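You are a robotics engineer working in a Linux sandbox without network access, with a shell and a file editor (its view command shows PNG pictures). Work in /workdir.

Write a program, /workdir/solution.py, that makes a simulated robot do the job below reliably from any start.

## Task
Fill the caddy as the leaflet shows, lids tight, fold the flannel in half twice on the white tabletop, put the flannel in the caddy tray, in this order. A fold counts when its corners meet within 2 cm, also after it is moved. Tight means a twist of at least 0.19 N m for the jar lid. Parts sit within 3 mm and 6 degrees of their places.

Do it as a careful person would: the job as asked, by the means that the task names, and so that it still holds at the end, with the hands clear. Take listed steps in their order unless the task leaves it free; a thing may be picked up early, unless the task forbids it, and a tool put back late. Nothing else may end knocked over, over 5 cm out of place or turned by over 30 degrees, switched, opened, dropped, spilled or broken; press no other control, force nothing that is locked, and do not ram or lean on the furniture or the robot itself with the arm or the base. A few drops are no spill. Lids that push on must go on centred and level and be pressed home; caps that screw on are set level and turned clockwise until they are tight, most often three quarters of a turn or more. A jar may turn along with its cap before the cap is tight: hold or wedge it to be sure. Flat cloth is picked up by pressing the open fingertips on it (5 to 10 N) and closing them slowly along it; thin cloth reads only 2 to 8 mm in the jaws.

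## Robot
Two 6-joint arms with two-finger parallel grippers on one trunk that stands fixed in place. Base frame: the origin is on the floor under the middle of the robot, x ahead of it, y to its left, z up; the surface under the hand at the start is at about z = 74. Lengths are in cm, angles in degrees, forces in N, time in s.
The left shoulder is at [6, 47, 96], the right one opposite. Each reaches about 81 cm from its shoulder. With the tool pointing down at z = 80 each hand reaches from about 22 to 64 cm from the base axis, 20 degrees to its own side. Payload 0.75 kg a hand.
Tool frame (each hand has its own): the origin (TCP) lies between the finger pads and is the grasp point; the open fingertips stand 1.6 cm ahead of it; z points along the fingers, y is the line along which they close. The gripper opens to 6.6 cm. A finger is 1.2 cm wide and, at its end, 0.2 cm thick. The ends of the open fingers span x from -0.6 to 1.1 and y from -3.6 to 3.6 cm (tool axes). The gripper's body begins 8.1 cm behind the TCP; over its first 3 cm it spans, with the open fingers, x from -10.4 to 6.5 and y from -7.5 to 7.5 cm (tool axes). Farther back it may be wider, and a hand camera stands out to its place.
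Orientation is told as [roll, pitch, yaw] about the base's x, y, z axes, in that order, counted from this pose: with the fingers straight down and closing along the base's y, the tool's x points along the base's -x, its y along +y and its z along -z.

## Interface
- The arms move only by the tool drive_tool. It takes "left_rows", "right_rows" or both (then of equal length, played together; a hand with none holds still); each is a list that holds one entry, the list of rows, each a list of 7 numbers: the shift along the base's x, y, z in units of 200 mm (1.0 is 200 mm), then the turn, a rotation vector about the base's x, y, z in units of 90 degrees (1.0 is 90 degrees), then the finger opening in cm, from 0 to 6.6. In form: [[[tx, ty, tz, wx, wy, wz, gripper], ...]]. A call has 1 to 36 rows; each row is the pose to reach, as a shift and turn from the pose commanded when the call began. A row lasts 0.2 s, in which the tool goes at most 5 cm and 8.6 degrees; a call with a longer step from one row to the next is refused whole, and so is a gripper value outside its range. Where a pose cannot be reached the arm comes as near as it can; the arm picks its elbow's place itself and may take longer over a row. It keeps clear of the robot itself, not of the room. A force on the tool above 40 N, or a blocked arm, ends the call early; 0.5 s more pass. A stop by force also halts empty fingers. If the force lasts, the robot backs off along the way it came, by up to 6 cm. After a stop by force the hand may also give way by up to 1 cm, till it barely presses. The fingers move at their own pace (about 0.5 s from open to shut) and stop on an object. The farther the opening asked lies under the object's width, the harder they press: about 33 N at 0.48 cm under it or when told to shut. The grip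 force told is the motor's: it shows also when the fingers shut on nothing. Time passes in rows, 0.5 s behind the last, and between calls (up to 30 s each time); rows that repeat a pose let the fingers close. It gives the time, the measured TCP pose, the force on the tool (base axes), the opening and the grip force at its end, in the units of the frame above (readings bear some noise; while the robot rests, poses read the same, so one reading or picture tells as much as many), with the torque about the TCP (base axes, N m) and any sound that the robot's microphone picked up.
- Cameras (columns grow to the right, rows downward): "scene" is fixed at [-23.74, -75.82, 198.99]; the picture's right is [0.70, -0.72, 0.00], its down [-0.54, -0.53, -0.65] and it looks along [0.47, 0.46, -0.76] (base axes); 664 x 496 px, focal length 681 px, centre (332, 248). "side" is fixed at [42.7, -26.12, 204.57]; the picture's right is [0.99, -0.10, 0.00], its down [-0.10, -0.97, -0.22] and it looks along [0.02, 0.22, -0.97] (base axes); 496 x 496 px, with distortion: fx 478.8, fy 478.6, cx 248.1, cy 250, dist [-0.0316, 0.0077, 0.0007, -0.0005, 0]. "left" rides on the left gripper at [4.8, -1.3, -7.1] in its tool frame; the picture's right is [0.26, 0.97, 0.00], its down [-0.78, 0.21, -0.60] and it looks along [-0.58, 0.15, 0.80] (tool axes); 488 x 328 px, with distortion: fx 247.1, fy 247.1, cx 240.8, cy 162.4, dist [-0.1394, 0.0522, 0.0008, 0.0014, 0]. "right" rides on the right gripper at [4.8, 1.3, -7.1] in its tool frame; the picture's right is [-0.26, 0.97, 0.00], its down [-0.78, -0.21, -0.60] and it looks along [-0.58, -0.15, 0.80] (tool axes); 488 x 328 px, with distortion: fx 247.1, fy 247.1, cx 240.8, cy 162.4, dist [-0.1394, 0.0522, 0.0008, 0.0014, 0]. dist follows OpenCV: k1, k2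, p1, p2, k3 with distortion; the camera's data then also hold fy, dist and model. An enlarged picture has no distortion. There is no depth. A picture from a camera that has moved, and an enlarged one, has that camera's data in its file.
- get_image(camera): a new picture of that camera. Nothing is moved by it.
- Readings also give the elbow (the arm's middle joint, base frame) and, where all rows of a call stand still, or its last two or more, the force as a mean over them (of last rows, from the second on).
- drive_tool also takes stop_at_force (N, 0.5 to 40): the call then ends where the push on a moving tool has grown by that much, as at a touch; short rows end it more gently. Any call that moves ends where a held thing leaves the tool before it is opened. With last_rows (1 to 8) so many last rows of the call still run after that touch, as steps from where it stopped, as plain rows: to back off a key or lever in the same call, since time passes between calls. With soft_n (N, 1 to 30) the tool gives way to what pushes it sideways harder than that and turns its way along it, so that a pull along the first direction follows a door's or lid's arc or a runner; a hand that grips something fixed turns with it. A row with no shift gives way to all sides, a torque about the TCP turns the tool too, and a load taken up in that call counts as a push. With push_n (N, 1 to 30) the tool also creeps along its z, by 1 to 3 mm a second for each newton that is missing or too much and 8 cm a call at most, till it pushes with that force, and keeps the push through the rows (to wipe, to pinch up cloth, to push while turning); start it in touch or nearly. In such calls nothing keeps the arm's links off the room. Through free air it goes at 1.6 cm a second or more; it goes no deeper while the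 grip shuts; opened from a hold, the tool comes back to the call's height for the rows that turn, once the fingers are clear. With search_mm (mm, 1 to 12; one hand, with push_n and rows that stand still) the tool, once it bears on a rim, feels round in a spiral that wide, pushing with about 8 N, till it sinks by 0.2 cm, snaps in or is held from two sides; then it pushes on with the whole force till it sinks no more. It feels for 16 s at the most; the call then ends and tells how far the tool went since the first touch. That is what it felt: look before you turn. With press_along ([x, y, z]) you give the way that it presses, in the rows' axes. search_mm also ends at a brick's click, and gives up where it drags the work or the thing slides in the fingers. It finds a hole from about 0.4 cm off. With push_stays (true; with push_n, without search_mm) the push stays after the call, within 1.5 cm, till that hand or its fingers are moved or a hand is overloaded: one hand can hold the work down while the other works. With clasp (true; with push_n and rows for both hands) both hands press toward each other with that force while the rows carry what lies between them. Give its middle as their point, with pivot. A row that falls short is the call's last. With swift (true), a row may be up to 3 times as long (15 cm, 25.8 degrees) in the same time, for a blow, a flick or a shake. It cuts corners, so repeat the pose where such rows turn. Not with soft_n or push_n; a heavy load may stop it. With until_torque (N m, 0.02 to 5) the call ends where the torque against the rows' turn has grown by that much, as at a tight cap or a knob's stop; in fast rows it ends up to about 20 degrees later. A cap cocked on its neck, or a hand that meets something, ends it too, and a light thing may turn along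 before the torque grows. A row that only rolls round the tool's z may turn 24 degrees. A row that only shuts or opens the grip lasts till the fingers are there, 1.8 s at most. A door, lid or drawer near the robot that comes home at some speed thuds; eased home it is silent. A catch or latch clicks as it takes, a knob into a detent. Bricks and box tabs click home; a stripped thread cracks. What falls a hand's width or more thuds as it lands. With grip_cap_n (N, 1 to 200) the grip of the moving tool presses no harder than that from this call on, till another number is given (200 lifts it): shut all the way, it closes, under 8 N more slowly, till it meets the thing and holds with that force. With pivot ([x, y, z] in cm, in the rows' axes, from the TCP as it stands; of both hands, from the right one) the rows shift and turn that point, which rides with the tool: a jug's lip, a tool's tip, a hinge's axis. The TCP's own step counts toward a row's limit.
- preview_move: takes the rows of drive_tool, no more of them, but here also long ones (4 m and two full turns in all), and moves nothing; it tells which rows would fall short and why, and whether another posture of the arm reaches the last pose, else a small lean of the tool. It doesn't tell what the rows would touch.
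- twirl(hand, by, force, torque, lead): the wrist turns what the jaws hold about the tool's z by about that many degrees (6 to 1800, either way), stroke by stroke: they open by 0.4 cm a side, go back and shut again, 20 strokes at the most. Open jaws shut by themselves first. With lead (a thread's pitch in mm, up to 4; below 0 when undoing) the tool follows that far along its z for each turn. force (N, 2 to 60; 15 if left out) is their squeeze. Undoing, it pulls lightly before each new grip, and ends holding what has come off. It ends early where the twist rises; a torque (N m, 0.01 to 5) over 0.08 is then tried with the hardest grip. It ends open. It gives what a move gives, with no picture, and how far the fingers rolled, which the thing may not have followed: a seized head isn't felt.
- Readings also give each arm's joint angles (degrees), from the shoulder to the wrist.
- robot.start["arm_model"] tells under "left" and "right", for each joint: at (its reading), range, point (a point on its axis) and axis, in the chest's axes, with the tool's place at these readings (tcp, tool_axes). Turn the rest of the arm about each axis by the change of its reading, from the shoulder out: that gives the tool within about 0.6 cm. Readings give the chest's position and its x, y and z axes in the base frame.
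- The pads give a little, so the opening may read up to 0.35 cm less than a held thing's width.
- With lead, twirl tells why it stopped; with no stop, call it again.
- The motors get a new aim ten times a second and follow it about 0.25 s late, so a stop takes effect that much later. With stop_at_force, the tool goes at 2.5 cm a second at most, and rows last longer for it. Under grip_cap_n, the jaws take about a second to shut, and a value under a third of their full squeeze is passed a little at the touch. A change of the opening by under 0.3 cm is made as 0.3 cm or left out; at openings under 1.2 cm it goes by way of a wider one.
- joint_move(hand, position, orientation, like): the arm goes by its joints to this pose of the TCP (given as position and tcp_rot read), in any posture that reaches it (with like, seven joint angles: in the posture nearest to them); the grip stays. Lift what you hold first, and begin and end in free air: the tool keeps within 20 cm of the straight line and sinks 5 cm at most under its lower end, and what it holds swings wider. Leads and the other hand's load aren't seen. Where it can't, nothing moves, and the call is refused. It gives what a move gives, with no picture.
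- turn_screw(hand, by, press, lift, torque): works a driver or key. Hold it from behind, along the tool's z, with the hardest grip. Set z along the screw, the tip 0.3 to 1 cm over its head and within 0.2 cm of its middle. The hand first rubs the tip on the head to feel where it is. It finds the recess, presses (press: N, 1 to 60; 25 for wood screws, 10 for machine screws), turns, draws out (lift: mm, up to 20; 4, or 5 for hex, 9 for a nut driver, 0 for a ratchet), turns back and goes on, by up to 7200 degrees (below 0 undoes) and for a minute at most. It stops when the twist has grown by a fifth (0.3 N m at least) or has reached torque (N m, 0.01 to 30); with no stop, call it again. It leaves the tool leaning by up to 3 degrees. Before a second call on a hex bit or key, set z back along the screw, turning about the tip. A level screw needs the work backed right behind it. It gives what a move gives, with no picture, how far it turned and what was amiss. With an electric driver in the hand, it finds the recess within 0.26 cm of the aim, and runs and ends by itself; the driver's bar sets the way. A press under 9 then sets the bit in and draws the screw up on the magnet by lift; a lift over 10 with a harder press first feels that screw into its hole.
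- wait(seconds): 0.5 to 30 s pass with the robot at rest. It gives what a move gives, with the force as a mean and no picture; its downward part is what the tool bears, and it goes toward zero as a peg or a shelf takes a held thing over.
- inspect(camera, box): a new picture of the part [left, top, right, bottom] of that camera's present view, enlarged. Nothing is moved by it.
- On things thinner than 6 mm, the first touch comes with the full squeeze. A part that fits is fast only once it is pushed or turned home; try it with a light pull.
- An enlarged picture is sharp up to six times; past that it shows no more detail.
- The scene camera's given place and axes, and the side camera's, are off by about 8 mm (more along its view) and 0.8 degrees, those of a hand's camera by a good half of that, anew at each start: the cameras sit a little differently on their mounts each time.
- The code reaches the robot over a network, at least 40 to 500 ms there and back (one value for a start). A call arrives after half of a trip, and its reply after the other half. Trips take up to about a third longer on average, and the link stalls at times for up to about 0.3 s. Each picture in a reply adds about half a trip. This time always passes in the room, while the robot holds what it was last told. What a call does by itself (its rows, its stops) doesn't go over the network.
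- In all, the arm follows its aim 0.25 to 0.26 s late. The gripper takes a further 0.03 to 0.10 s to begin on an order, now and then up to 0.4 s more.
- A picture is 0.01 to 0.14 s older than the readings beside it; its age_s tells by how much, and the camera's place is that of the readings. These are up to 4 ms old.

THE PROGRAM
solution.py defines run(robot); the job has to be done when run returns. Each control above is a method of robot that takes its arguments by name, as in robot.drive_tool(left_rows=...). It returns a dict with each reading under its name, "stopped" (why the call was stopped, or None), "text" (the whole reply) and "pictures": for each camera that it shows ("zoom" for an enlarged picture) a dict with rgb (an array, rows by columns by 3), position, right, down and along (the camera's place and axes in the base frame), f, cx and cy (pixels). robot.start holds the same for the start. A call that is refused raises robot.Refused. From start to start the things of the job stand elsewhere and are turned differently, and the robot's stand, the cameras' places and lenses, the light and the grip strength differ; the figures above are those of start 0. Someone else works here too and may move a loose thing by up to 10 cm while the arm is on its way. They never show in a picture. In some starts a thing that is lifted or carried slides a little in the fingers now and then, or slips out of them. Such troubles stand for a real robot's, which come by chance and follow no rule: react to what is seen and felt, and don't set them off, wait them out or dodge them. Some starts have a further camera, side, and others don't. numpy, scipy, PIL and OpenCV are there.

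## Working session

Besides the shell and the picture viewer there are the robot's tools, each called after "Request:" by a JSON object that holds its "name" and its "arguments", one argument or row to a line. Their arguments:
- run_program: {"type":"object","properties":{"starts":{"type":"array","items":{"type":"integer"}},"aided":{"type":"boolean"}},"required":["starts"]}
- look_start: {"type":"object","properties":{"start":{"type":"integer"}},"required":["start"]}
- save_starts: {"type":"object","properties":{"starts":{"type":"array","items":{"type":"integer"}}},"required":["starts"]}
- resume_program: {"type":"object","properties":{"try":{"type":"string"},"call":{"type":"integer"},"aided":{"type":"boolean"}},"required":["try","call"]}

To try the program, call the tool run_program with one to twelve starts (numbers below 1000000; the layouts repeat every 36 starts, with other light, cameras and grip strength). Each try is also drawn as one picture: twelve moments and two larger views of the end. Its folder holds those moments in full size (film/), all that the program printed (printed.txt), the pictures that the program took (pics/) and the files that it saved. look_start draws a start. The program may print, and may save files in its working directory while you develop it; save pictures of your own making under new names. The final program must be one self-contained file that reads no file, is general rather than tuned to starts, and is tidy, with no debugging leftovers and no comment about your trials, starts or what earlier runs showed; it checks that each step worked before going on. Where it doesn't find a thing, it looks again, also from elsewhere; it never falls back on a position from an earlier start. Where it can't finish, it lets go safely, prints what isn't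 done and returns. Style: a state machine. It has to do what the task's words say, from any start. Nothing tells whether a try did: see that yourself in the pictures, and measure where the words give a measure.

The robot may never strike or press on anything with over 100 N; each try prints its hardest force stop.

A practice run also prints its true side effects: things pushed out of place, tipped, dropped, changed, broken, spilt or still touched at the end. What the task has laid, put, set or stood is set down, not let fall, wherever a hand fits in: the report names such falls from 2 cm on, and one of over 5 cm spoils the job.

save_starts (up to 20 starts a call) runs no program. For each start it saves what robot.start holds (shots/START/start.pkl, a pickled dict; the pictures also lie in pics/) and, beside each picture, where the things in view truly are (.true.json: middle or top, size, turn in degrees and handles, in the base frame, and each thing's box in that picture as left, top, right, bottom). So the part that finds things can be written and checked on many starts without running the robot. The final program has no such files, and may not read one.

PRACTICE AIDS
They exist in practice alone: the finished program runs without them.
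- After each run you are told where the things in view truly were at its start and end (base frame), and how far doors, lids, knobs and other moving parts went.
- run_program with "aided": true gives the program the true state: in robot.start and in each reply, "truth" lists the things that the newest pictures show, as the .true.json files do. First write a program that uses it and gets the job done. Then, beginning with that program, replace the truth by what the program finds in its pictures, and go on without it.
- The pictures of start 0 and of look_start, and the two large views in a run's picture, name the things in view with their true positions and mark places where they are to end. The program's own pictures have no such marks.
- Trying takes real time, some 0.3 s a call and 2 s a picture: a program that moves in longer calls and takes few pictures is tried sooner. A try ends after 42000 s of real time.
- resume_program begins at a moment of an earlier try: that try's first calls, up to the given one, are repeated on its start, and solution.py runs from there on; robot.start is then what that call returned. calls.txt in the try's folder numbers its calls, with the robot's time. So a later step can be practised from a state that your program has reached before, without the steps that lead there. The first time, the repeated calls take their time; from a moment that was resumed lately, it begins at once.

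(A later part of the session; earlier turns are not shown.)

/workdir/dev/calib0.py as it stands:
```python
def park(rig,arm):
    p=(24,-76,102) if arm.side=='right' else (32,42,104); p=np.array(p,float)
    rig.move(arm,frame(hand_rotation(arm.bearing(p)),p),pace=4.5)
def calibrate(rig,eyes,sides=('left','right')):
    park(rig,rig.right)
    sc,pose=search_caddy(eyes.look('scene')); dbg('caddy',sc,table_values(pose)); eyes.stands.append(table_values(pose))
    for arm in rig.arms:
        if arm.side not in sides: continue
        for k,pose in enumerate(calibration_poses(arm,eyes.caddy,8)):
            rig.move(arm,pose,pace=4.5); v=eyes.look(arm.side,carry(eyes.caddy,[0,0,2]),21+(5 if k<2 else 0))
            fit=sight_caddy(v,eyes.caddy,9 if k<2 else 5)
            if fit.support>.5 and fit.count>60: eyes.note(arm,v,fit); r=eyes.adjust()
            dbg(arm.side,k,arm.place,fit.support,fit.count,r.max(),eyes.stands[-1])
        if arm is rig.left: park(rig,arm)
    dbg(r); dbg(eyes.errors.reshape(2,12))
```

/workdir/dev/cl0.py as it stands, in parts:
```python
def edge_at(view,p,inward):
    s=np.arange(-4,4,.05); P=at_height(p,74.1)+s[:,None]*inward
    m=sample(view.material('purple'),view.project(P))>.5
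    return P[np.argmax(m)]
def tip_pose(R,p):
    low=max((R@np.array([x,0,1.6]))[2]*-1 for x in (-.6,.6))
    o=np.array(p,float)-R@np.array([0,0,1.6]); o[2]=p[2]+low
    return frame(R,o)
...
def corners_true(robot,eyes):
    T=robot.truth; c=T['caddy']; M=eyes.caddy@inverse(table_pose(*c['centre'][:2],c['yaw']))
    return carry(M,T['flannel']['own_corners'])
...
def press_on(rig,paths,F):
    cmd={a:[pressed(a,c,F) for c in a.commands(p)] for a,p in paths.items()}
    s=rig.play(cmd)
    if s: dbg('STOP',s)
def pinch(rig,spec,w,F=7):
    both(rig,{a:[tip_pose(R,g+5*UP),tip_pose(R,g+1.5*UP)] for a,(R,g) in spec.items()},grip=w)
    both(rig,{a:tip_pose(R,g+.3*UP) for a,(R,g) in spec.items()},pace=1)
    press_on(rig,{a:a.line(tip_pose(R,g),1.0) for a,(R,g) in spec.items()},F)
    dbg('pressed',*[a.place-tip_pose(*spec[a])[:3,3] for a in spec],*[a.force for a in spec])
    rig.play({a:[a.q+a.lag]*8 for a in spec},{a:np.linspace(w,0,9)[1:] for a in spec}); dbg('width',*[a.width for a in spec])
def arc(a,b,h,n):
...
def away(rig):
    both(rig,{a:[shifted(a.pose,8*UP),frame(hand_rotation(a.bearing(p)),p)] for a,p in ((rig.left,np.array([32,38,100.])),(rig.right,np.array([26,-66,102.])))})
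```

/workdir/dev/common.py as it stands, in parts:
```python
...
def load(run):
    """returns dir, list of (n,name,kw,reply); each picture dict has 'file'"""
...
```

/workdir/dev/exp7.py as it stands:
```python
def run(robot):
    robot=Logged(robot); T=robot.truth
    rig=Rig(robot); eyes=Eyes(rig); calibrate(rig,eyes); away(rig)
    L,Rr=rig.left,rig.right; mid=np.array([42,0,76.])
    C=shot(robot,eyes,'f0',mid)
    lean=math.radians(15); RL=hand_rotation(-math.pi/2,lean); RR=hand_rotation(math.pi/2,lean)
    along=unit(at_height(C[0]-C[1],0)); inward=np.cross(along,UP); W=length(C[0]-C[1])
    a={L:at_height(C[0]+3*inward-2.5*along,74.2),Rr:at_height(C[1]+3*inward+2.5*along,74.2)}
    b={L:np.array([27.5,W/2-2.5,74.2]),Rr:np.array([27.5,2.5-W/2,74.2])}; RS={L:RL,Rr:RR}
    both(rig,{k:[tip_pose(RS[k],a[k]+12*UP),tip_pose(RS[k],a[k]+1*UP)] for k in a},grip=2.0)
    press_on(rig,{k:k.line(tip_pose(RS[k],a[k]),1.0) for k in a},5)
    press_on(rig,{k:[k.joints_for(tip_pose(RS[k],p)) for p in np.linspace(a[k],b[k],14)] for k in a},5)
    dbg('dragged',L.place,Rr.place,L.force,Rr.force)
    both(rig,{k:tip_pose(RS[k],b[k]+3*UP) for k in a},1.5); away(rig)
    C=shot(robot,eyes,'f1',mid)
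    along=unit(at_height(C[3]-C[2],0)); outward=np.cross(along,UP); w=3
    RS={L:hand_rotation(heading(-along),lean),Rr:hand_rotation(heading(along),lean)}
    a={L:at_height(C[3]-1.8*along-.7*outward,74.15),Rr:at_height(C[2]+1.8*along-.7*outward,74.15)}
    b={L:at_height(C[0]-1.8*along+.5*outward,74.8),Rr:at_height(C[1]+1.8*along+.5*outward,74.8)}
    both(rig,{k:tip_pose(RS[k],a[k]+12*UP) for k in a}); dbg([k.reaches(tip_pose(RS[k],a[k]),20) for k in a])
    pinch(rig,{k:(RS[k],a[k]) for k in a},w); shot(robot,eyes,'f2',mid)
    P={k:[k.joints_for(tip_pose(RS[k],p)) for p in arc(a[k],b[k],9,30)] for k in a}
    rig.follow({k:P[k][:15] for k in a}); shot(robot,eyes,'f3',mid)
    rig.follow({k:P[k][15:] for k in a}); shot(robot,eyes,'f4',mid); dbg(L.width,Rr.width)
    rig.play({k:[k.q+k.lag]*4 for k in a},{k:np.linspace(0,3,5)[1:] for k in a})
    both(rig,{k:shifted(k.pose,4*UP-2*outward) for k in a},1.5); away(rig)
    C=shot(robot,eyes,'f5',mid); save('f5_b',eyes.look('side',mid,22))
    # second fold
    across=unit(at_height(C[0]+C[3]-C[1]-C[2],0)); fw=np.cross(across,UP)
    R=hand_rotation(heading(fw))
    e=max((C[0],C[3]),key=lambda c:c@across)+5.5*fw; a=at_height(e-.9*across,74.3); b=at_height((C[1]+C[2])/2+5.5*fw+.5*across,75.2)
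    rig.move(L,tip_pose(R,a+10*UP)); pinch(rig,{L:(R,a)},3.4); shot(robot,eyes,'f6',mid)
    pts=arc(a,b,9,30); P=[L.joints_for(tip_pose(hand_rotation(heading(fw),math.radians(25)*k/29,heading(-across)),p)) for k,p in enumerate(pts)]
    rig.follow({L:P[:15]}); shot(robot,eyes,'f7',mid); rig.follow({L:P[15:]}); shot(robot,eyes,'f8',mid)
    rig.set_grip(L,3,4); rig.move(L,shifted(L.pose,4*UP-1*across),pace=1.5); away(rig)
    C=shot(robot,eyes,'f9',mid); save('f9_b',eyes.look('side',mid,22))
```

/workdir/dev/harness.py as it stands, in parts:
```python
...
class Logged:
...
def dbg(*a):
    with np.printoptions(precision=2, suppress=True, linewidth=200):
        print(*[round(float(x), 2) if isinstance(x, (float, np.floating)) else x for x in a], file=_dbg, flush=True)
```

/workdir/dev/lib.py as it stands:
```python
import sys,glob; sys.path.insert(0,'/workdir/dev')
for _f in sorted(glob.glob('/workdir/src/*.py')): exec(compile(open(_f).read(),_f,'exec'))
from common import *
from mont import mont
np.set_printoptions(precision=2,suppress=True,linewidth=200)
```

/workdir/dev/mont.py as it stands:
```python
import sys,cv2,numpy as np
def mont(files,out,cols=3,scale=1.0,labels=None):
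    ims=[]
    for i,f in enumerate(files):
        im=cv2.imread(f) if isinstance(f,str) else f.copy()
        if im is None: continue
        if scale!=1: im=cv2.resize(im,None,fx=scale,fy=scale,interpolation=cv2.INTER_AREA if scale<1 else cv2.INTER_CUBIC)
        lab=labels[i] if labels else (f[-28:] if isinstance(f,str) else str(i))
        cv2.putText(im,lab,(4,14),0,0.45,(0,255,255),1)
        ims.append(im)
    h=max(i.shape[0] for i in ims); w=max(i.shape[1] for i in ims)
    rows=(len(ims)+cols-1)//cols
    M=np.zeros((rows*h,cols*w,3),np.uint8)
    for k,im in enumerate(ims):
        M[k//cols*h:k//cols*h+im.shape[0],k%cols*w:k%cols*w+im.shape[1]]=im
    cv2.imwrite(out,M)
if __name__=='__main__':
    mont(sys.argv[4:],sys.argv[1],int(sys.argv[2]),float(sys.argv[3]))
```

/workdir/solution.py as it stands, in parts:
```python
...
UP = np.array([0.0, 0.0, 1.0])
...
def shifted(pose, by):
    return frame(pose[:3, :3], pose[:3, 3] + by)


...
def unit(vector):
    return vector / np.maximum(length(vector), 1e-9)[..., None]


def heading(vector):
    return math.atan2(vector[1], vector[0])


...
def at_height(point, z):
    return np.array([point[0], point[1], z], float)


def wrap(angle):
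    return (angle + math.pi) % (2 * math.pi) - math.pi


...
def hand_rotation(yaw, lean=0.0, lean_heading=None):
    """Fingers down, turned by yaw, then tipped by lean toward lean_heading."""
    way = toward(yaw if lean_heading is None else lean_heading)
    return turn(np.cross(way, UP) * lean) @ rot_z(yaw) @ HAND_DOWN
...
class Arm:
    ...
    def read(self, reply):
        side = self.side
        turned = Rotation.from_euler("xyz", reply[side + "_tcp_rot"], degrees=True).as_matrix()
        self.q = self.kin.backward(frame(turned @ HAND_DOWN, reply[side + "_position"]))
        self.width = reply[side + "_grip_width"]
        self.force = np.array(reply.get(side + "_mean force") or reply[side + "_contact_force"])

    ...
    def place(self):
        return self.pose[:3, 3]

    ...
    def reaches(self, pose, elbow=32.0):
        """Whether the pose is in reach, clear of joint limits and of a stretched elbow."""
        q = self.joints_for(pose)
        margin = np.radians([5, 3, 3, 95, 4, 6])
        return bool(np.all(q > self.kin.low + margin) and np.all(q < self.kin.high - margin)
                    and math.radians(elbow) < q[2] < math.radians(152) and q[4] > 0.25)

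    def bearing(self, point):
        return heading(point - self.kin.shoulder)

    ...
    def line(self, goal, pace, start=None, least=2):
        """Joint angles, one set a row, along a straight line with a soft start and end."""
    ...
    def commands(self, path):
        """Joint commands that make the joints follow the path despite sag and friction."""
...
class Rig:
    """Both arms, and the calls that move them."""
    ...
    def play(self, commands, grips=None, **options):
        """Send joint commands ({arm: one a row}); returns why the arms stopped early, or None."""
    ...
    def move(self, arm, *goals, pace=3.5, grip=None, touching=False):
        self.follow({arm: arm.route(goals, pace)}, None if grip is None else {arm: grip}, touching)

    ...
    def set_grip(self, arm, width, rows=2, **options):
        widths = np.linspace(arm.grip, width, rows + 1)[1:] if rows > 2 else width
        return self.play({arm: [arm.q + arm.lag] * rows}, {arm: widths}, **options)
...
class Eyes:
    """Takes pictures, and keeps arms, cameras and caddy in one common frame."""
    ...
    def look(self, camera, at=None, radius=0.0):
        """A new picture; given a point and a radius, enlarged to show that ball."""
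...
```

```bash
cd /workdir && tail -18 runs/012_start10/debug.txt; python3 dev/mont.py view/m.png 4 0.6 runs/012_start10/f?_?.jpg
```

```text
 [ 0.12 -0.12 -0.11  1.22 -1.01 -3.57  0.24 -0.01  0.57 -0.18  0.41  0.19]]
f0 [ 32.01  17.61  74.1   35.1  -10.78  74.3   64.69  -7.79  74.1   61.7   20.7   74.1 ] 0.96
dragged [27.91 12.35 76.04] [ 27.79 -12.2   75.98] [ 5.9 -4.9 -0.2] [ 6.   5.9 -2.5]
f1 [ 25.02  14.68  74.1   25.11 -14.12  74.3   54.81 -14.42  74.1   54.72  15.48  74.1 ] 1.0
[True, True]
pressed [0.08 0.11 0.01] [-0.06  0.11  0.17] [-5.6  4.  10.5] [-7.  -3.4 13.1]
width 1.0 0.38
f2 [ 28.01  17.19  74.1   25.51 -12.41  74.2   54.51 -14.12  74.    54.02  15.08  74.1 ] 0.97
f3 [ 27.41  17.69  74.1   26.41 -12.11  74.2   54.59  -7.02  74.1   40.32  13.53  83.5 ] 0.72
f4 [ 26.21  17.59  74.1   26.61 -12.11  74.2   46.98  -3.25  74.1   25.92  13.59  74.7 ] 0.51
0.2 0.0
f5 [ 26.21  17.59  74.1   26.61 -12.11  74.2   47.38  -3.44  74.1   26.22  13.29  76.1 ] 0.52
pressed [ 0.07  0.09 -0.12] [ 1.8 -0.8  9.4]
width 0.0
f6 [ 25.51  18.89  74.1   26.5  -10.81  74.2   46.98  -2.55  74.1   25.92  14.49  76.2 ] 0.53
f7 [ 25.51  18.89  74.1   26.5  -10.81  74.2   46.98  -2.55  74.1   25.92  14.49  76.2 ] 0.53
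f8 [ 25.51  18.89  74.1   26.5  -10.81  74.2   46.98  -2.55  74.1   25.92  14.49  76.2 ] 0.53
f9 [ 25.51  18.89  74.1   26.5  -10.81  74.2   47.07  -2.05  74.1   25.72  14.39  76.1 ] 0.52
```

View /workdir/view/m.png

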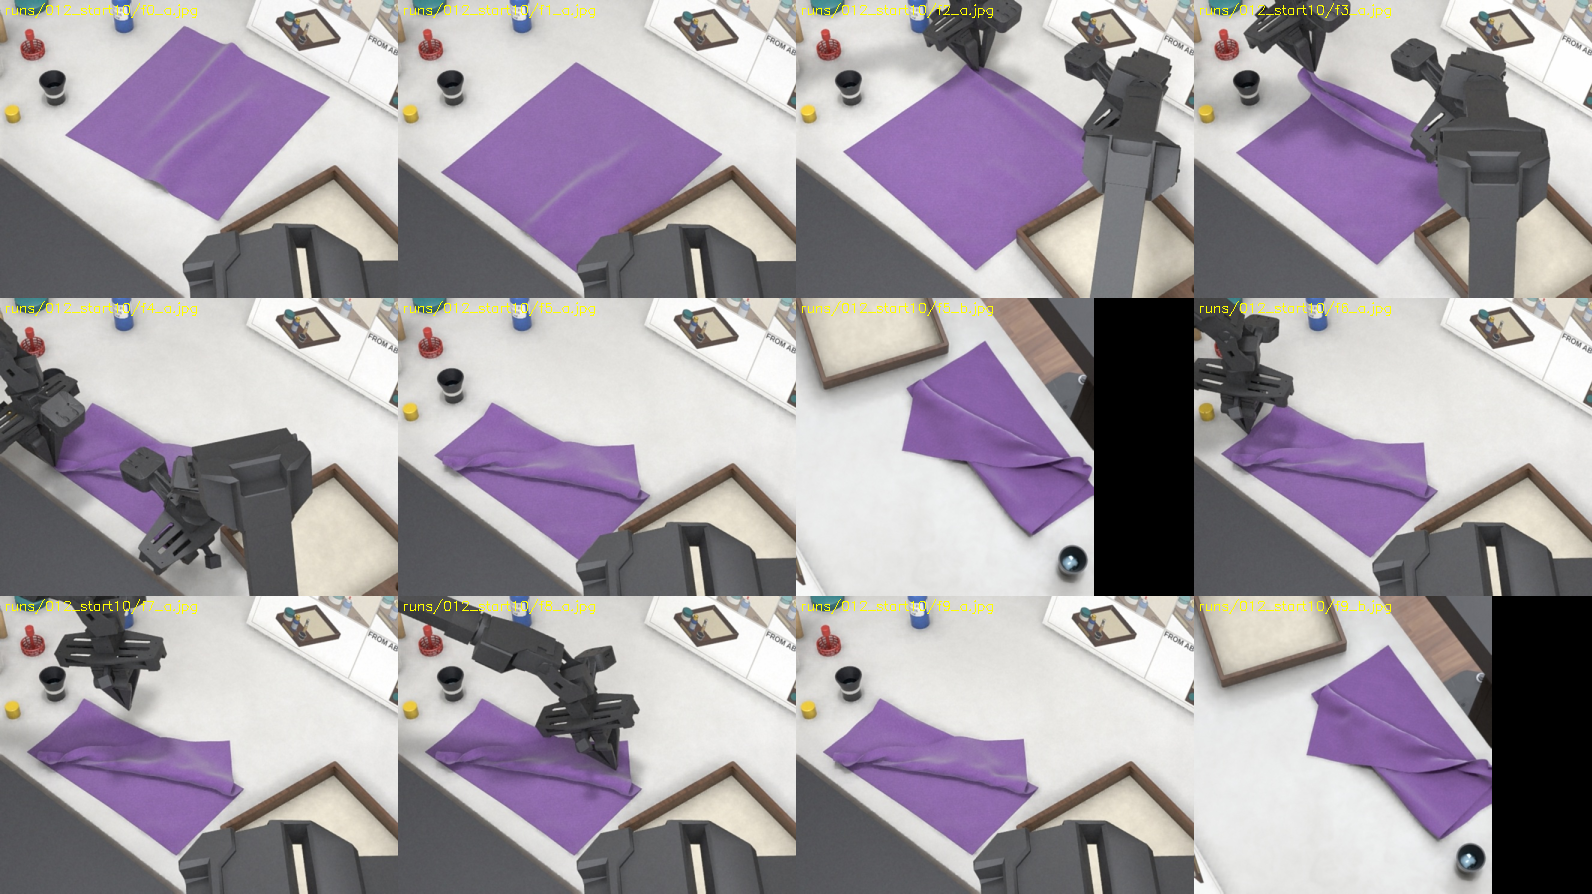

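```bash
cd /workdir/dev; python3 -c "
from lib import *
d,L=load('012*')
for e in L[45:66]:
    r=e[3]
    if 'left_position' in r: print(e[0],r['t'],r['left_position'],r['left_grip_width'],r['left_grasp_force'],r['right_position'],r['right_grip_width'],r['right_grasp_force'],r.get('stopped'))
print(L[52][3]['text'])
"
```

```text
45 102.8 [27.84, 12.25, 79.26] 2.04 0.1 [27.57, -12.69, 78.66] 2.04 0.0 None
46 110.3 [31.54, 36.66, 100.09] 2.04 0.0 [25.29, -66.04, 101.81] 2.04 0.0 None
48 117.0 [54.06, 13.52, 88.64] 2.04 0.2 [53.91, -13.88, 87.58] 2.04 0.1 None
49 118.9 [54.4, 13.84, 78.08] 3.04 0.0 [53.98, -13.47, 77.17] 3.04 0.0 None
50 120.0 [54.52, 13.88, 76.93] 3.04 0.1 [53.82, -13.54, 75.78] 3.04 0.0 None
51 121.2 [54.49, 13.88, 76.71] 3.04 0.4 [53.87, -13.55, 75.73] 3.04 0.1 None
52 123.8 [54.42, 13.7, 76.74] 1.0 11.9 [53.98, -13.45, 75.72] 0.38 0.0 stopped in row 7 (right hand): the held thing left the tool; the commanded pose is now the measured one
54 128.0 [40.44, 12.93, 86.99] 0.2 6.3 [40.35, -13.1, 86.2] 0.0 25.8 None
56 132.2 [26.33, 13.21, 77.78] 0.2 6.7 [25.69, -13.12, 77.28] 0.0 26.1 None
58 139.1 [26.26, 13.23, 77.69] 3.0 0.0 [25.43, -13.13, 77.14] 3.0 0.1 None
59 140.6 [24.16, 13.06, 82.09] 3.0 0.1 [23.55, -13.12, 81.5] 3.0 0.1 None
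60 148.0 [31.51, 36.49, 100.6] 3.0 0.1 [25.31, -66.08, 102.14] 3.0 0.1 None
63 151.3 [31.09, 18.64, 86.54] 3.0 0.0 [25.34, -66.13, 102.18] 3.0 0.1 None
64 153.1 [31.52, 18.63, 78.09] 3.4 0.1 [25.34, -66.15, 102.21] 3.0 0.0 None
65 154.4 [31.52, 18.81, 76.38] 3.4 0.1 [25.35, -66.16, 102.23] 3.0 0.1 None
t: 123.8
left_position: [54.42, 13.7, 76.74]
left_tcp_rot: [-2.5, -20.5, -85.0]
left_contact_force: [-0.2, -0.5, 3.1]
left_mean force: [-7.92, 5.08, 10.29]
left_moment: [0.18, 0.03, -0.06]
left_grip_width: 1.0
left_grasp_force: 11.9
left_joint angles: [28.4, 55.6, 0.0, 59.3, 22.0, 57.7, -67.8]
left_elbow: [30.71, 33.6, 107.97]
right_position: [53.98, -13.45, 75.72]
right_tcp_rot: [1.5, -13.8, 86.7]
right_contact_force: [2.7, 0.5, 2.5]
right_mean force: [-6.84, -3.79, 13.32]
right_moment: [-0.09, -0.06, 0.0]
right_grip_width: 0.38
right_grasp_force: 0.0
right_joint angles: [30.8, 57.8, 0.0, 55.5, 14.0, 60.9, -62.3]
right_elbow: [30.51, -32.4, 107.01]
left joints allow a turn about the tool's z of: [100.0, -240.0]
right joints allow a turn about the tool's z of: [230.0, -110.0]
chest position: [-0.03, -0.01, 96.01]
chest axes: [[1.0, 0.0, 0.0002], [0.0, 1.0, 0.0], [-0.0002, 0.0, 1.0]]
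stopped in row 7 (right hand): the held thing left the tool; the commanded pose is now the measured one
```

```bash
cd /workdir && cat > dev/exp8.py <<'EOF'
def run(robot):
    robot=Logged(robot); T=robot.truth
    rig=Rig(robot); eyes=Eyes(rig); calibrate(rig,eyes); away(rig)
    rng=np.random.default_rng(int(abs(T['caddy']['yaw']))); L,Rr=rig.left,rig.right
    for rnd in range(2):
      for A,i,j,ss in ((Rr,1,0,(2,6,10,14)),(Rr,1,2,(5,9,13,17)),(L,0,1,(2,6,10)),(L,0,3,(5,9,13,17))):
        for s in ss:
            eyes.look('scene'); C=corners_true(robot,eyes)
            along=unit(at_height(C[j]-C[i],0)); inward=np.cross(along,UP); inward*=np.sign(inward@(C.mean(0)-C[i]))
            p=at_height(C[i]+s*along,74.15); yaw=heading(along)
            if abs(wrap(yaw-A.bearing(p)))>math.pi/2: yaw=wrap(yaw+math.pi)
            lean=rng.choice([0,8,16]); w=rng.choice([2.2,3,4]); out=rng.choice([.7,.7,-.5]); F=rng.choice([4,7,10]); n=rng.choice([3,8])
            R=hand_rotation(yaw,math.radians(lean))
            if not A.reaches(tip_pose(R,p)) or p[0]<25: continue
            try:
                rig.move(A,tip_pose(R,p+9*UP),grip=w)
                e=edge_at(eyes.look(A.side),p,inward); g=at_height(e+inward*(w/2-out),74.15)
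                rig.move(A,tip_pose(R,g+1.5*UP)); rig.move(A,tip_pose(R,g+.3*UP),pace=1)
                press_on(rig,{A:A.line(tip_pose(R,g),1.0)},F); z=A.place[2]-tip_pose(R,g)[2,3]
                stop=rig.play({A:[A.q+A.lag]*(n+3)},{A:np.linspace(w,0,n+1)[1:]}); w0=A.width
                s2=rig.play({A:A.commands(A.line(tip_pose(R,g+2.5*UP),1.2))}); w1=A.width
                dbg('TEST',A.side,s,'lean',lean,'w',w,'out',out,'F',F,'n',n,'z',z,'->',w0,w1,'OK' if w1>.1 else 'FAIL',(stop or '')[:50],(s2 or '')[:50])
                rig.move(A,tip_pose(R,g+.4*UP),pace=1.5); rig.set_grip(A,3,2); rig.move(A,tip_pose(R,g+8*UP))
            except Trouble as t: dbg('trouble',t); rig.set_grip(A,3,2); rig.move(A,shifted(A.pose,8*UP))
        away(rig)
EOF
cat src/*.py dev/harness.py dev/calib0.py dev/cl0.py dev/exp8.py > solution.py
```

```text
(no output)
```

Request:
{"name": "run_program", "arguments": {
  "starts": [16,19,33],
  "aided": true
}}

```text
start 16: the program ran to its end; ended at 632 s after 364 calls; force stops 0; side effects: none; picture: runs/013_start16/film.png
truly, at the start (base frame, cm): caddy middle [51.3, -32.4, 75.5], turned -94.0 degrees; soaking jar middle [38.0, 27.4, 76.8], turned -116.0 degrees; ring sieve middle [43.7, 44.2, 76.3], turned -139.0 degrees; silver wash bottle middle [29.2, 22.9, 78.5], turned -161.0 degrees; eye loupe middle [49.2, 34.4, 76.2], turned -169.0 degrees; ring brush middle [33.6, 37.5, 78.5], turned -94.0 degrees; jar lid middle [28.6, 29.8, 74.7], turned 79.0 degrees; bottle cap middle [33.9, 53.4, 75.0], turned 145.0 degrees; flannel middle [48.2, 4.5, 74.2], its own corners [[31.9, 17.2, 74.1], [34.9, -11.2, 74.3], [64.5, -8.3, 74.1], [61.6, 20.2, 74.1]], 96% lying open; white tabletop top [56.2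, 7.5, 74.0], turned -90.0 degrees; caddy tray top [55.9, -32.8, 74.8], turned -94.0 degrees
truly, at the end (base frame, cm): caddy middle [51.3, -32.4, 75.5], turned -94.0 degrees; soaking jar middle [38.0, 27.4, 76.8], turned -116.0 degrees; ring sieve middle [43.7, 44.2, 76.3], turned -139.0 degrees; silver wash bottle middle [29.2, 22.9, 78.5], turned -161.0 degrees; eye loupe middle [49.2, 34.4, 76.2], turned -169.0 degrees; ring brush middle [33.6, 37.5, 78.5], turned -94.0 degrees; jar lid middle [28.6, 29.8, 74.7], turned 79.0 degrees; bottle cap middle [33.9, 53.4, 75.0], turned 145.0 degrees; flannel middle [37.5, 0.9, 74.2], its own corners [[23.3, 15.3, 74.3], [23.5, -14.0, 74.1], [52.4, -13.4, 74.1], [50.9, 16.4, 74.1]], 97% lying open; white tabletop top [56.2, 7.5, 74.0], turned -90.0 degrees; caddy tray top [55.9, -32.8, 74.8], turned -94.0 degrees

start 19: the program ran to its end; ended at 588 s after 333 calls; force stops 3, the hardest at 44 N; side effects: none; picture: runs/013_start19/film.png
truly, at the start (base frame, cm): caddy middle [42.9, -26.8, 75.5], turned 72.0 degrees; soaking jar middle [46.1, 28.6, 76.8], turned 1.0 degrees; ring sieve middle [42.8, 37.4, 76.3], turned -128.0 degrees; silver wash bottle middle [37.6, 22.7, 78.5], turned 158.0 degrees; eye loupe middle [47.1, 54.6, 76.2], turned -9.0 degrees; ring brush middle [49.8, 47.4, 78.5], turned -78.0 degrees; jar lid middle [33.1, 42.3, 74.7], turned -77.0 degrees; bottle cap middle [27.5, 23.8, 75.0], turned 15.0 degrees; flannel middle [47.4, 6.7, 74.2], its own corners [[30.4, 18.4, 74.1], [35.1, -9.8, 74.3], [64.4, -5.1, 74.1], [59.8, 23.2, 74.1]], 97% lying open; white tabletop top [56.2, 7.5, 74.0], turned -90.0 degrees; caddy tray top [38.5, -25.3, 74.8],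 turned 72.0 degrees
truly, at the end (base frame, cm): caddy middle [42.7, -26.2, 75.5], turned 68.0 degrees; soaking jar middle [46.1, 28.6, 76.8], turned 1.0 degrees; ring sieve middle [42.8, 37.4, 76.3], turned -128.0 degrees; silver wash bottle middle [37.6, 22.7, 78.5], turned 160.0 degrees; eye loupe middle [47.1, 54.6, 76.2], turned -9.0 degrees; ring brush middle [49.8, 47.4, 78.5], turned -78.0 degrees; jar lid middle [33.1, 42.3, 74.7], turned -77.0 degrees; bottle cap middle [27.5, 23.8, 75.0], turned 15.0 degrees; flannel middle [39.2, 5.4, 74.2], its own corners [[24.2, 19.2, 74.1], [26.3, -9.7, 74.3], [54.7, -8.7, 74.1], [52.8, 21.1, 74.1]], 97% lying open; white tabletop top [56.2, 7.5, 74.0], turned -90.0 degrees; caddy tray top [38.5, -24.5, 74.8], turned 68.0 degrees

start 33: the program ran to its end; ended at 520 s after 325 calls; force stops 0; side effects: none; picture: runs/013_start33/film.png
truly, at the start (base frame, cm): caddy middle [46.9, -31.0, 75.5], turned 70.0 degrees; soaking jar middle [32.6, 28.0, 76.8], turned -9.0 degrees; ring sieve middle [32.9, 40.0, 76.3], turned 20.0 degrees; silver wash bottle middle [48.6, 54.4, 78.5], turned 135.0 degrees; eye loupe middle [44.2, 34.2, 76.2], turned -122.0 degrees; ring brush middle [26.3, 32.2, 78.5], turned -59.0 degrees; jar lid middle [54.0, 41.6, 74.7], turned 42.0 degrees; bottle cap middle [50.0, 23.3, 75.0], turned -127.0 degrees; flannel middle [47.0, 6.3, 74.2], its own corners [[30.8, 19.1, 74.1], [33.7, -9.3, 74.3], [63.2, -6.6, 74.1], [60.5, 21.9, 74.1]], 97% lying open; white tabletop top [56.2, 7.5, 74.0], turned -90.0 degrees; caddy tray top [42.6, -29.5, 74.8], turned 70.0 degrees
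truly, at the end (base frame, cm): caddy middle [46.9, -31.0, 75.5], turned 70.0 degrees; soaking jar middle [32.6, 28.0, 76.8], turned -9.0 degrees; ring sieve middle [32.9, 40.0, 76.3], turned 20.0 degrees; silver wash bottle middle [48.6, 54.4, 78.5], turned 135.0 degrees; eye loupe middle [44.2, 34.2, 76.2], turned -122.0 degrees; ring brush middle [26.3, 32.2, 78.5], turned -59.0 degrees; jar lid middle [54.0, 41.6, 74.7], turned 42.0 degrees; bottle cap middle [50.0, 23.3, 75.0], turned -127.0 degrees; flannel middle [37.7, 3.2, 74.1], its own corners [[23.2, 18.0, 74.5], [23.6, -11.3, 74.1], [52.5, -11.5, 74.1], [51.9, 18.4, 74.1]], 98% lying open; white tabletop top [56.2, 7.5, 74.0], turned -90.0 degrees; caddy tray top [42.6, -29.5, 74.8], turned 70.0 degrees
```

```bash
cd /workdir; cat runs/013_*/debug.txt | grep -E "TEST|trouble|STOP" | sed 's/TEST //; s/stopped in row//; s/ hand//' | sort -k4,4n -k8,8n -k6,6n | cut -c1-100
```

```text
right 14 lean 0 w 2.2 out -0.5 F 4 n 3 z -0.04 -> 0.0 0.0 FAIL  
right 14 lean 0 w 2.2 out -0.5 F 4 n 3 z -0.38 -> 0.0 0.0 FAIL  
right 2 lean 0 w 2.2 out -0.5 F 10 n 3 z -0.01 -> 0.5 0.0 FAIL   3 (right): the held thing left
right 6 lean 0 w 2.2 out -0.5 F 10 n 8 z -0.27 -> 0.0 0.0 FAIL  
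right 6 lean 0 w 2.2 out -0.5 F 7 n 3 z 0.24 -> 0.76 0.0 FAIL  2 (right): the held thing left 
left 13 lean 0 w 3.0 out -0.5 F 10 n 8 z 0.13 -> 0.2 0.17 OK  
left 17 lean 0 w 3.0 out -0.5 F 7 n 8 z 0.2 -> 0.0 0.0 FAIL   3 (left): the held thing left 
right 13 lean 0 w 3.0 out -0.5 F 10 n 8 z 0.27 -> 0.16 0.16 OK  
right 2 lean 0 w 3.0 out -0.5 F 10 n 3 z -0.24 -> 0.21 0.21 OK  
left 2 lean 0 w 4.0 out -0.5 F 4 n 3 z -0.11 -> 0.23 0.23 OK  
left 5 lean 0 w 4.0 out -0.5 F 4 n 3 z -0.09 -> 0.21 0.21 OK  
right 17 lean 0 w 4.0 out -0.5 F 10 n 8 z 0.26 -> 0.21 0.21 OK  
trouble  3 (left): the force on the tool passed its limit at 40 N (the readings are from after the s
trouble  4 (right): the force on the tool passed its limit at 40 N (the readings are from after the 
trouble  4 (right): the force on the tool passed its limit at 44 N (the readings are from after the 
left 17 lean 0 w 2.2 out 0.7 F 7 n 8 z -0.2 -> 0.16 0.0 FAIL  
right 14 lean 0 w 2.2 out 0.7 F 10 n 8 z 0.27 -> 0.16 0.16 OK  
right 17 lean 0 w 2.2 out 0.7 F 7 n 3 z -0.14 -> 0.0 0.0 FAIL  
right 2 lean 0 w 2.2 out 0.7 F 4 n 8 z -0.03 -> 0.53 0.0 FAIL  6 (right): the held thing left 
right 6 lean 0 w 2.2 out 0.7 F 7 n 8 z 0.23 -> 0.0 0.0 FAIL   3 (right): the held thing left
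right 9 lean 0 w 2.2 out 0.7 F 7 n 3 z -0.19 -> 0.67 0.0 FAIL   3 (right): the held thing left
left 2 lean 0 w 3.0 out 0.7 F 4 n 8 z 0.09 -> 1.05 0.85 OK  
left 5 lean 0 w 3.0 out 0.7 F 10 n 8 z 0.04 -> 0.2 0.17 OK  
left 9 lean 0 w 3.0 out 0.7 F 4 n 8 z -0.17 -> 0.0 0.0 FAIL  
right 10 lean 0 w 3.0 out 0.7 F 10 n 8 z -0.06 -> 0.23 0.23 OK  
right 13 lean 0 w 3.0 out 0.7 F 10 n 8 z -0.01 -> 0.65 0.25 OK  
right 13 lean 0 w 3.0 out 0.7 F 7 n 8 z -0.2 -> 0.85 0.27 OK  
right 14 lean 0 w 3.0 out 0.7 F 4 n 8 z 0.25 -> 0.21 0.18 OK  
right 17 lean 0 w 3.0 out 0.7 F 4 n 3 z -0.2 -> 0.66 0.17 OK  
left 10 lean 0 w 4.0 out 0.7 F 4 n 8 z -0.1 -> 0.22 0.22 OK  
left 13 lean 0 w 4.0 out 0.7 F 7 n 3 z -0.21 -> 0.25 0.25 OK  
left 9 lean 0 w 4.0 out 0.7 F 7 n 8 z 0.06 -> 0.23 0.23 OK  
right 17 lean 0 w 4.0 out 0.7 F 4 n 3 z 0.01 -> 0.3 0.23 OK  
right 9 lean 0 w 4.0 out 0.7 F 10 n 8 z 0.0 -> 0.3 0.25 OK  
left 13 lean 8 w 2.2 out -0.5 F 7 n 3 z -0.18 -> 0.62 0.0 FAIL  2 (left): the held thing left  
left 6 lean 8 w 2.2 out -0.5 F 7 n 8 z 0.08 -> 0.23 0.0 FAIL  7 (left): the held thing left  
left 9 lean 8 w 2.2 out -0.5 F 10 n 3 z -0.02 -> 0.71 0.0 FAIL   3 (left): the held thing left 
right 17 lean 8 w 3.0 out -0.5 F 7 n 3 z 0.33 -> 0.16 0.16 OK  
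right 5 lean 8 w 3.0 out -0.5 F 10 n 3 z 0.03 -> 0.23 0.2 OK  
left 17 lean 8 w 4.0 out -0.5 F 7 n 8 z 0.21 -> 0.25 0.23 OK  
left 13 lean 8 w 2.2 out 0.7 F 4 n 3 z 0.0 -> 0.63 0.15 OK  
left 2 lean 8 w 2.2 out 0.7 F 4 n 8 z 0.01 -> 0.0 0.0 FAIL  
right 10 lean 8 w 2.2 out 0.7 F 7 n 8 z 0.29 -> 0.16 0.16 OK  
right 13 lean 8 w 2.2 out 0.7 F 10 n 8 z -0.14 -> 0.43 0.0 FAIL  6 (right): the held thing left 
right 5 lean 8 w 2.2 out 0.7 F 7 n 8 z -0.18 -> 0.0 0.0 FAIL  
right 6 lean 8 w 2.2 out 0.7 F 10 n 8 z -0.25 -> 0.18 0.18 OK  
right 9 lean 8 w 2.2 out 0.7 F 4 n 8 z -0.18 -> 0.18 0.0 FAIL  7 (right): the held thing left 
left 10 lean 8 w 3.0 out 0.7 F 10 n 8 z 0.09 -> 0.05 0.0 FAIL  
left 5 lean 8 w 3.0 out 0.7 F 4 n 3 z 0.15 -> 0.25 0.23 OK  
left 5 lean 8 w 3.0 out 0.7 F 7 n 8 z -0.01 -> 0.2 0.2 OK  
left 6 lean 8 w 3.0 out 0.7 F 7 n 3 z -0.01 -> 0.0 0.0 FAIL   3 (left): the held thing left 
right 10 lean 8 w 3.0 out 0.7 F 4 n 3 z 0.27 -> 0.23 0.21 OK  
right 10 lean 8 w 3.0 out 0.7 F 4 n 8 z -0.21 -> 0.64 0.2 OK  
right 13 lean 8 w 3.0 out 0.7 F 7 n 8 z 0.03 -> 0.42 0.2 OK  
right 2 lean 8 w 3.0 out 0.7 F 10 n 3 z -0.17 -> 0.2 0.18 OK  
left 2 lean 8 w 4.0 out 0.7 F 7 n 8 z 0.09 -> 0.28 0.28 OK  
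left 17 lean 16 w 2.2 out -0.5 F 7 n 8 z 0.02 -> 0.0 0.0 FAIL  
left 9 lean 16 w 2.2 out -0.5 F 4 n 8 z 0.06 -> 0.18 0.0 FAIL  
right 10 lean 16 w 2.2 out -0.5 F 7 n 3 z 0.05 -> 0.82 0.0 FAIL   3 (right): the held thing left
right 5 lean 16 w 2.2 out -0.5 F 4 n 8 z -0.04 -> 0.0 0.0 FAIL  
left 13 lean 16 w 4.0 out -0.5 F 4 n 3 z 0.25 -> 0.25 0.23 OK  
left 9 lean 16 w 4.0 out -0.5 F 10 n 3 z 0.21 -> 0.23 0.23 OK  
right 17 lean 16 w 4.0 out -0.5 F 7 n 3 z 0.13 -> 0.62 0.2 OK  
right 6 lean 16 w 4.0 out -0.5 F 4 n 8 z 0.06 -> 0.25 0.25 OK  
left 13 lean 16 w 2.2 out 0.7 F 10 n 3 z 0.04 -> 0.78 0.1 FAIL  
left 5 lean 16 w 2.2 out 0.7 F 10 n 3 z -0.1 -> 0.85 0.0 FAIL   3 (left): the held thing left 
left 5 lean 16 w 2.2 out 0.7 F 7 n 3 z -0.0 -> 0.21 0.2 OK  
left 6 lean 16 w 2.2 out 0.7 F 10 n 3 z -0.08 -> 0.25 0.16 OK  
left 6 lean 16 w 2.2 out 0.7 F 10 n 8 z 0.15 -> 0.7 0.0 FAIL   3 (left): the held thing left 
right 2 lean 16 w 2.2 out 0.7 F 7 n 8 z 0.28 -> 0.16 0.0 FAIL  
right 9 lean 16 w 2.2 out 0.7 F 7 n 8 z 0.31 -> 0.0 0.0 FAIL   3 (right): the held thing left
left 10 lean 16 w 3.0 out 0.7 F 7 n 3 z -0.08 -> 0.35 0.28 OK  
right 13 lean 16 w 3.0 out 0.7 F 4 n 8 z 0.71 -> 0.0 0.0 FAIL  
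right 14 lean 16 w 3.0 out 0.7 F 4 n 8 z 0.06 -> 1.43 0.0 FAIL  5 (right): the held thing left 
right 6 lean 16 w 3.0 out 0.7 F 4 n 3 z 0.06 -> 0.25 0.25 OK  
left 17 lean 16 w 4.0 out 0.7 F 4 n 8 z 0.03 -> 0.18 0.18 OK  
left 9 lean 16 w 4.0 out 0.7 F 7 n 8 z -0.08 -> 0.23 0.23 OK  
right 2 lean 16 w 4.0 out 0.7 F 4 n 3 z 0.3 -> 0.46 0.23 OK  
right 5 lean 16 w 4.0 out 0.7 F 7 n 3 z 0.29 -> 0.23 0.23 OK  
right 5 lean 16 w 4.0 out 0.7 F 7 n 8 z 0.05 -> 0.25 0.23 OK  
right 9 lean 16 w 4.0 out 0.7 F 10 n 3 z 0.05 -> 0.55 0.23 OK  
```

```bash
cd /workdir && python3 - <<'EOF'
s=open('dev/exp7.py').read()
s=s.replace("w=3\n","w=4\n").replace("-.7*outward","-1.3*outward").replace("pinch(rig,{L:(R,a)},3.4)","pinch(rig,{L:(R,a)},4.4)").replace("e-.9*across","e-1.5*across").replace("lean=math.radians(15)","lean=math.radians(10)")
open('dev/exp7.py','w').write(s)
s=open('dev/cl0.py').read()
s=s.replace("rig.play({a:[a.q+a.lag]*8 for a in spec},{a:np.linspace(w,0,9)[1:] for a in spec}); dbg('width',","s=rig.play({a:[a.q+a.lag]*9 for a in spec},{a:np.linspace(w,0,7)[1:] for a in spec}); dbg('width',s,")
s=s.replace("[26,-66,102.]","[24,-76,102.]")
open('dev/cl0.py','w').write(s)
EOF
cat src/*.py dev/harness.py dev/calib0.py dev/cl0.py dev/exp7.py > solution.py
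```

```text
(no output)
```

Request:
{"name": "run_program", "arguments": {
  "starts": [33],
  "aided": true
}}

```text
start 33: the program ran to its end; ended at 178 s after 76 calls; force stops 0; side effects: none; picture: runs/014_start33/film.png
truly, at the start (base frame, cm): caddy middle [46.9, -31.0, 75.5], turned 70.0 degrees; soaking jar middle [32.6, 28.0, 76.8], turned -9.0 degrees; ring sieve middle [32.9, 40.0, 76.3], turned 20.0 degrees; silver wash bottle middle [48.6, 54.4, 78.5], turned 135.0 degrees; eye loupe middle [44.2, 34.2, 76.2], turned -122.0 degrees; ring brush middle [26.3, 32.2, 78.5], turned -59.0 degrees; jar lid middle [54.0, 41.6, 74.7], turned 42.0 degrees; bottle cap middle [50.0, 23.3, 75.0], turned -127.0 degrees; flannel middle [47.0, 6.3, 74.2], its own corners [[30.8, 19.1, 74.1], [33.7, -9.3, 74.3], [63.2, -6.6, 74.1], [60.5, 21.9, 74.1]], 97% lying open; white tabletop top [56.2, 7.5, 74.0], turned -90.0 degrees; caddy tray top [42.6, -29.5, 74.8], turned 70.0 degrees
truly, at the end (base frame, cm): caddy middle [46.9, -31.0, 75.5], turned 70.0 degrees; soaking jar middle [32.6, 28.0, 76.8], turned -9.0 degrees; ring sieve middle [32.9, 40.0, 76.3], turned 20.0 degrees; silver wash bottle middle [48.6, 54.4, 78.5], turned 135.0 degrees; eye loupe middle [44.2, 34.2, 76.2], turned -122.0 degrees; ring brush middle [26.3, 32.2, 78.5], turned -59.0 degrees; jar lid middle [54.0, 41.6, 74.7], turned 42.0 degrees; bottle cap middle [50.0, 23.3, 75.0], turned -127.0 degrees; flannel middle [32.2, -8.7, 74.6], its own corners [[26.9, -17.1, 75.2], [26.5, -13.7, 74.1], [27.2, -13.8, 74.3], [28.0, -17.6, 74.1]], 25% lying open; white tabletop top [56.2, 7.5, 74.0], turned -90.0 degrees; caddy tray top [42.6, -29.5,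 74.8], turned 70.0 degrees
```

```bash
cd /workdir && tail -18 runs/014*/debug.txt; python3 dev/mont.py view/m.png 4 0.6 runs/014*/f?_?.jpg
```

```text
 [-1.26 -0.05 -0.15  3.66  0.47 -1.15 -0.19 -0.25 -0.19  0.35  0.04  0.02]]
f0 [31.11 19.36 74.1  33.8  -9.06 74.3  63.32 -6.58 74.1  60.82 21.94 74.1 ] 0.97
dragged [27.6  12.26 75.84] [ 27.38 -12.15  75.76] [-1.5  6.7  9.7] [ 5.7  7.5 -5.6]
f1 [ 24.87  14.3   74.1   25.47 -13.5   74.3   55.27 -13.42  74.1   54.59  16.49  74.1 ] 0.97
[True, True]
pressed [-0.07 -0.04  0.04] [ 0.08 -0.03 -0.07] [ 2.  -1.6 11.1] [-14.6  -9.6   8.9]
width None 0.22 0.22
f2 [ 26.98  15.69  74.1   27.56 -14.12  74.3   54.07 -12.91  74.2   53.38  16.    74.1 ] 0.95
f3 [ 26.88  15.69  74.1   27.46 -14.12  74.2   40.07 -13.01  83.7   39.48  15.2   83.5 ] 0.57
f4 [ 26.18  15.39  74.1   26.67 -14.01  74.2   25.97 -12.91  74.9   25.67  14.    74.7 ] 0.46
0.21 0.22
f5 [ 26.18  15.49  74.1   26.66 -14.11  74.2   26.37 -13.51  75.3   26.47  14.89  74.7 ] 0.46
pressed [ 0.02 -0.13 -0.15] [-4.6  4.2  7.1]
width None 0.73
f6 [ 28.09  16.68  74.7   26.68 -12.61  74.1   27.18 -12.32  74.9   27.28  16.38  76.5 ] 0.44
f7 [ 27.99   3.18  82.8   26.68 -12.61  74.1   27.08 -12.31  75.    28.38   1.88  86.1 ] 0.27
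f8 [ 27.99 -10.52  75.2   26.57 -13.41  74.1   27.47 -13.62  74.4   29.68 -12.63  77.9 ] 0.2
f9 [ 26.95 -16.81  75.2   26.57 -13.41  74.1   27.27 -13.52  74.3   28.04 -17.32  74.1 ] 0.25
```

View /workdir/view/m.png

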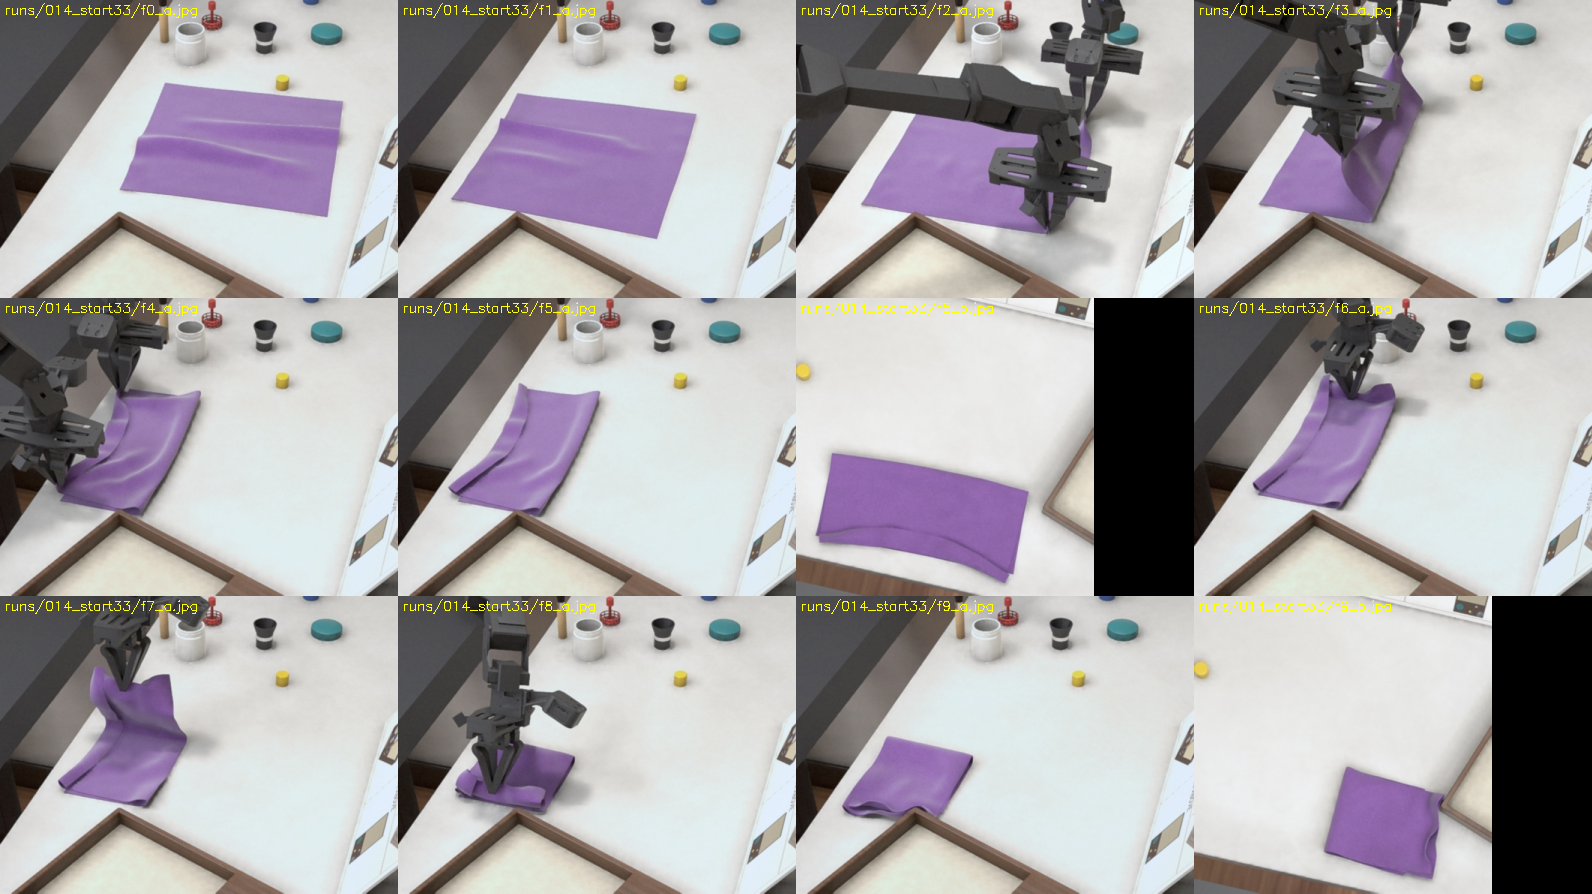

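```bash
cd /workdir && python3 - <<'EOF'
import cv2,glob,sys
sys.path.insert(0,'dev')
from mont import mont
d=glob.glob('runs/014*')[0]
ims=[cv2.imread(f'{d}/{n}.jpg')[y:y+260,x:x+300] for n,x,y in (('f3_a',180,70),('f4_a',50,110),('f5_a',60,110),('f6_a',70,100),('f8_a',50,160),('f9_a',50,170))]
mont(ims,'view/m.png',3,1.75)
EOF
```

```text
(no output)
```

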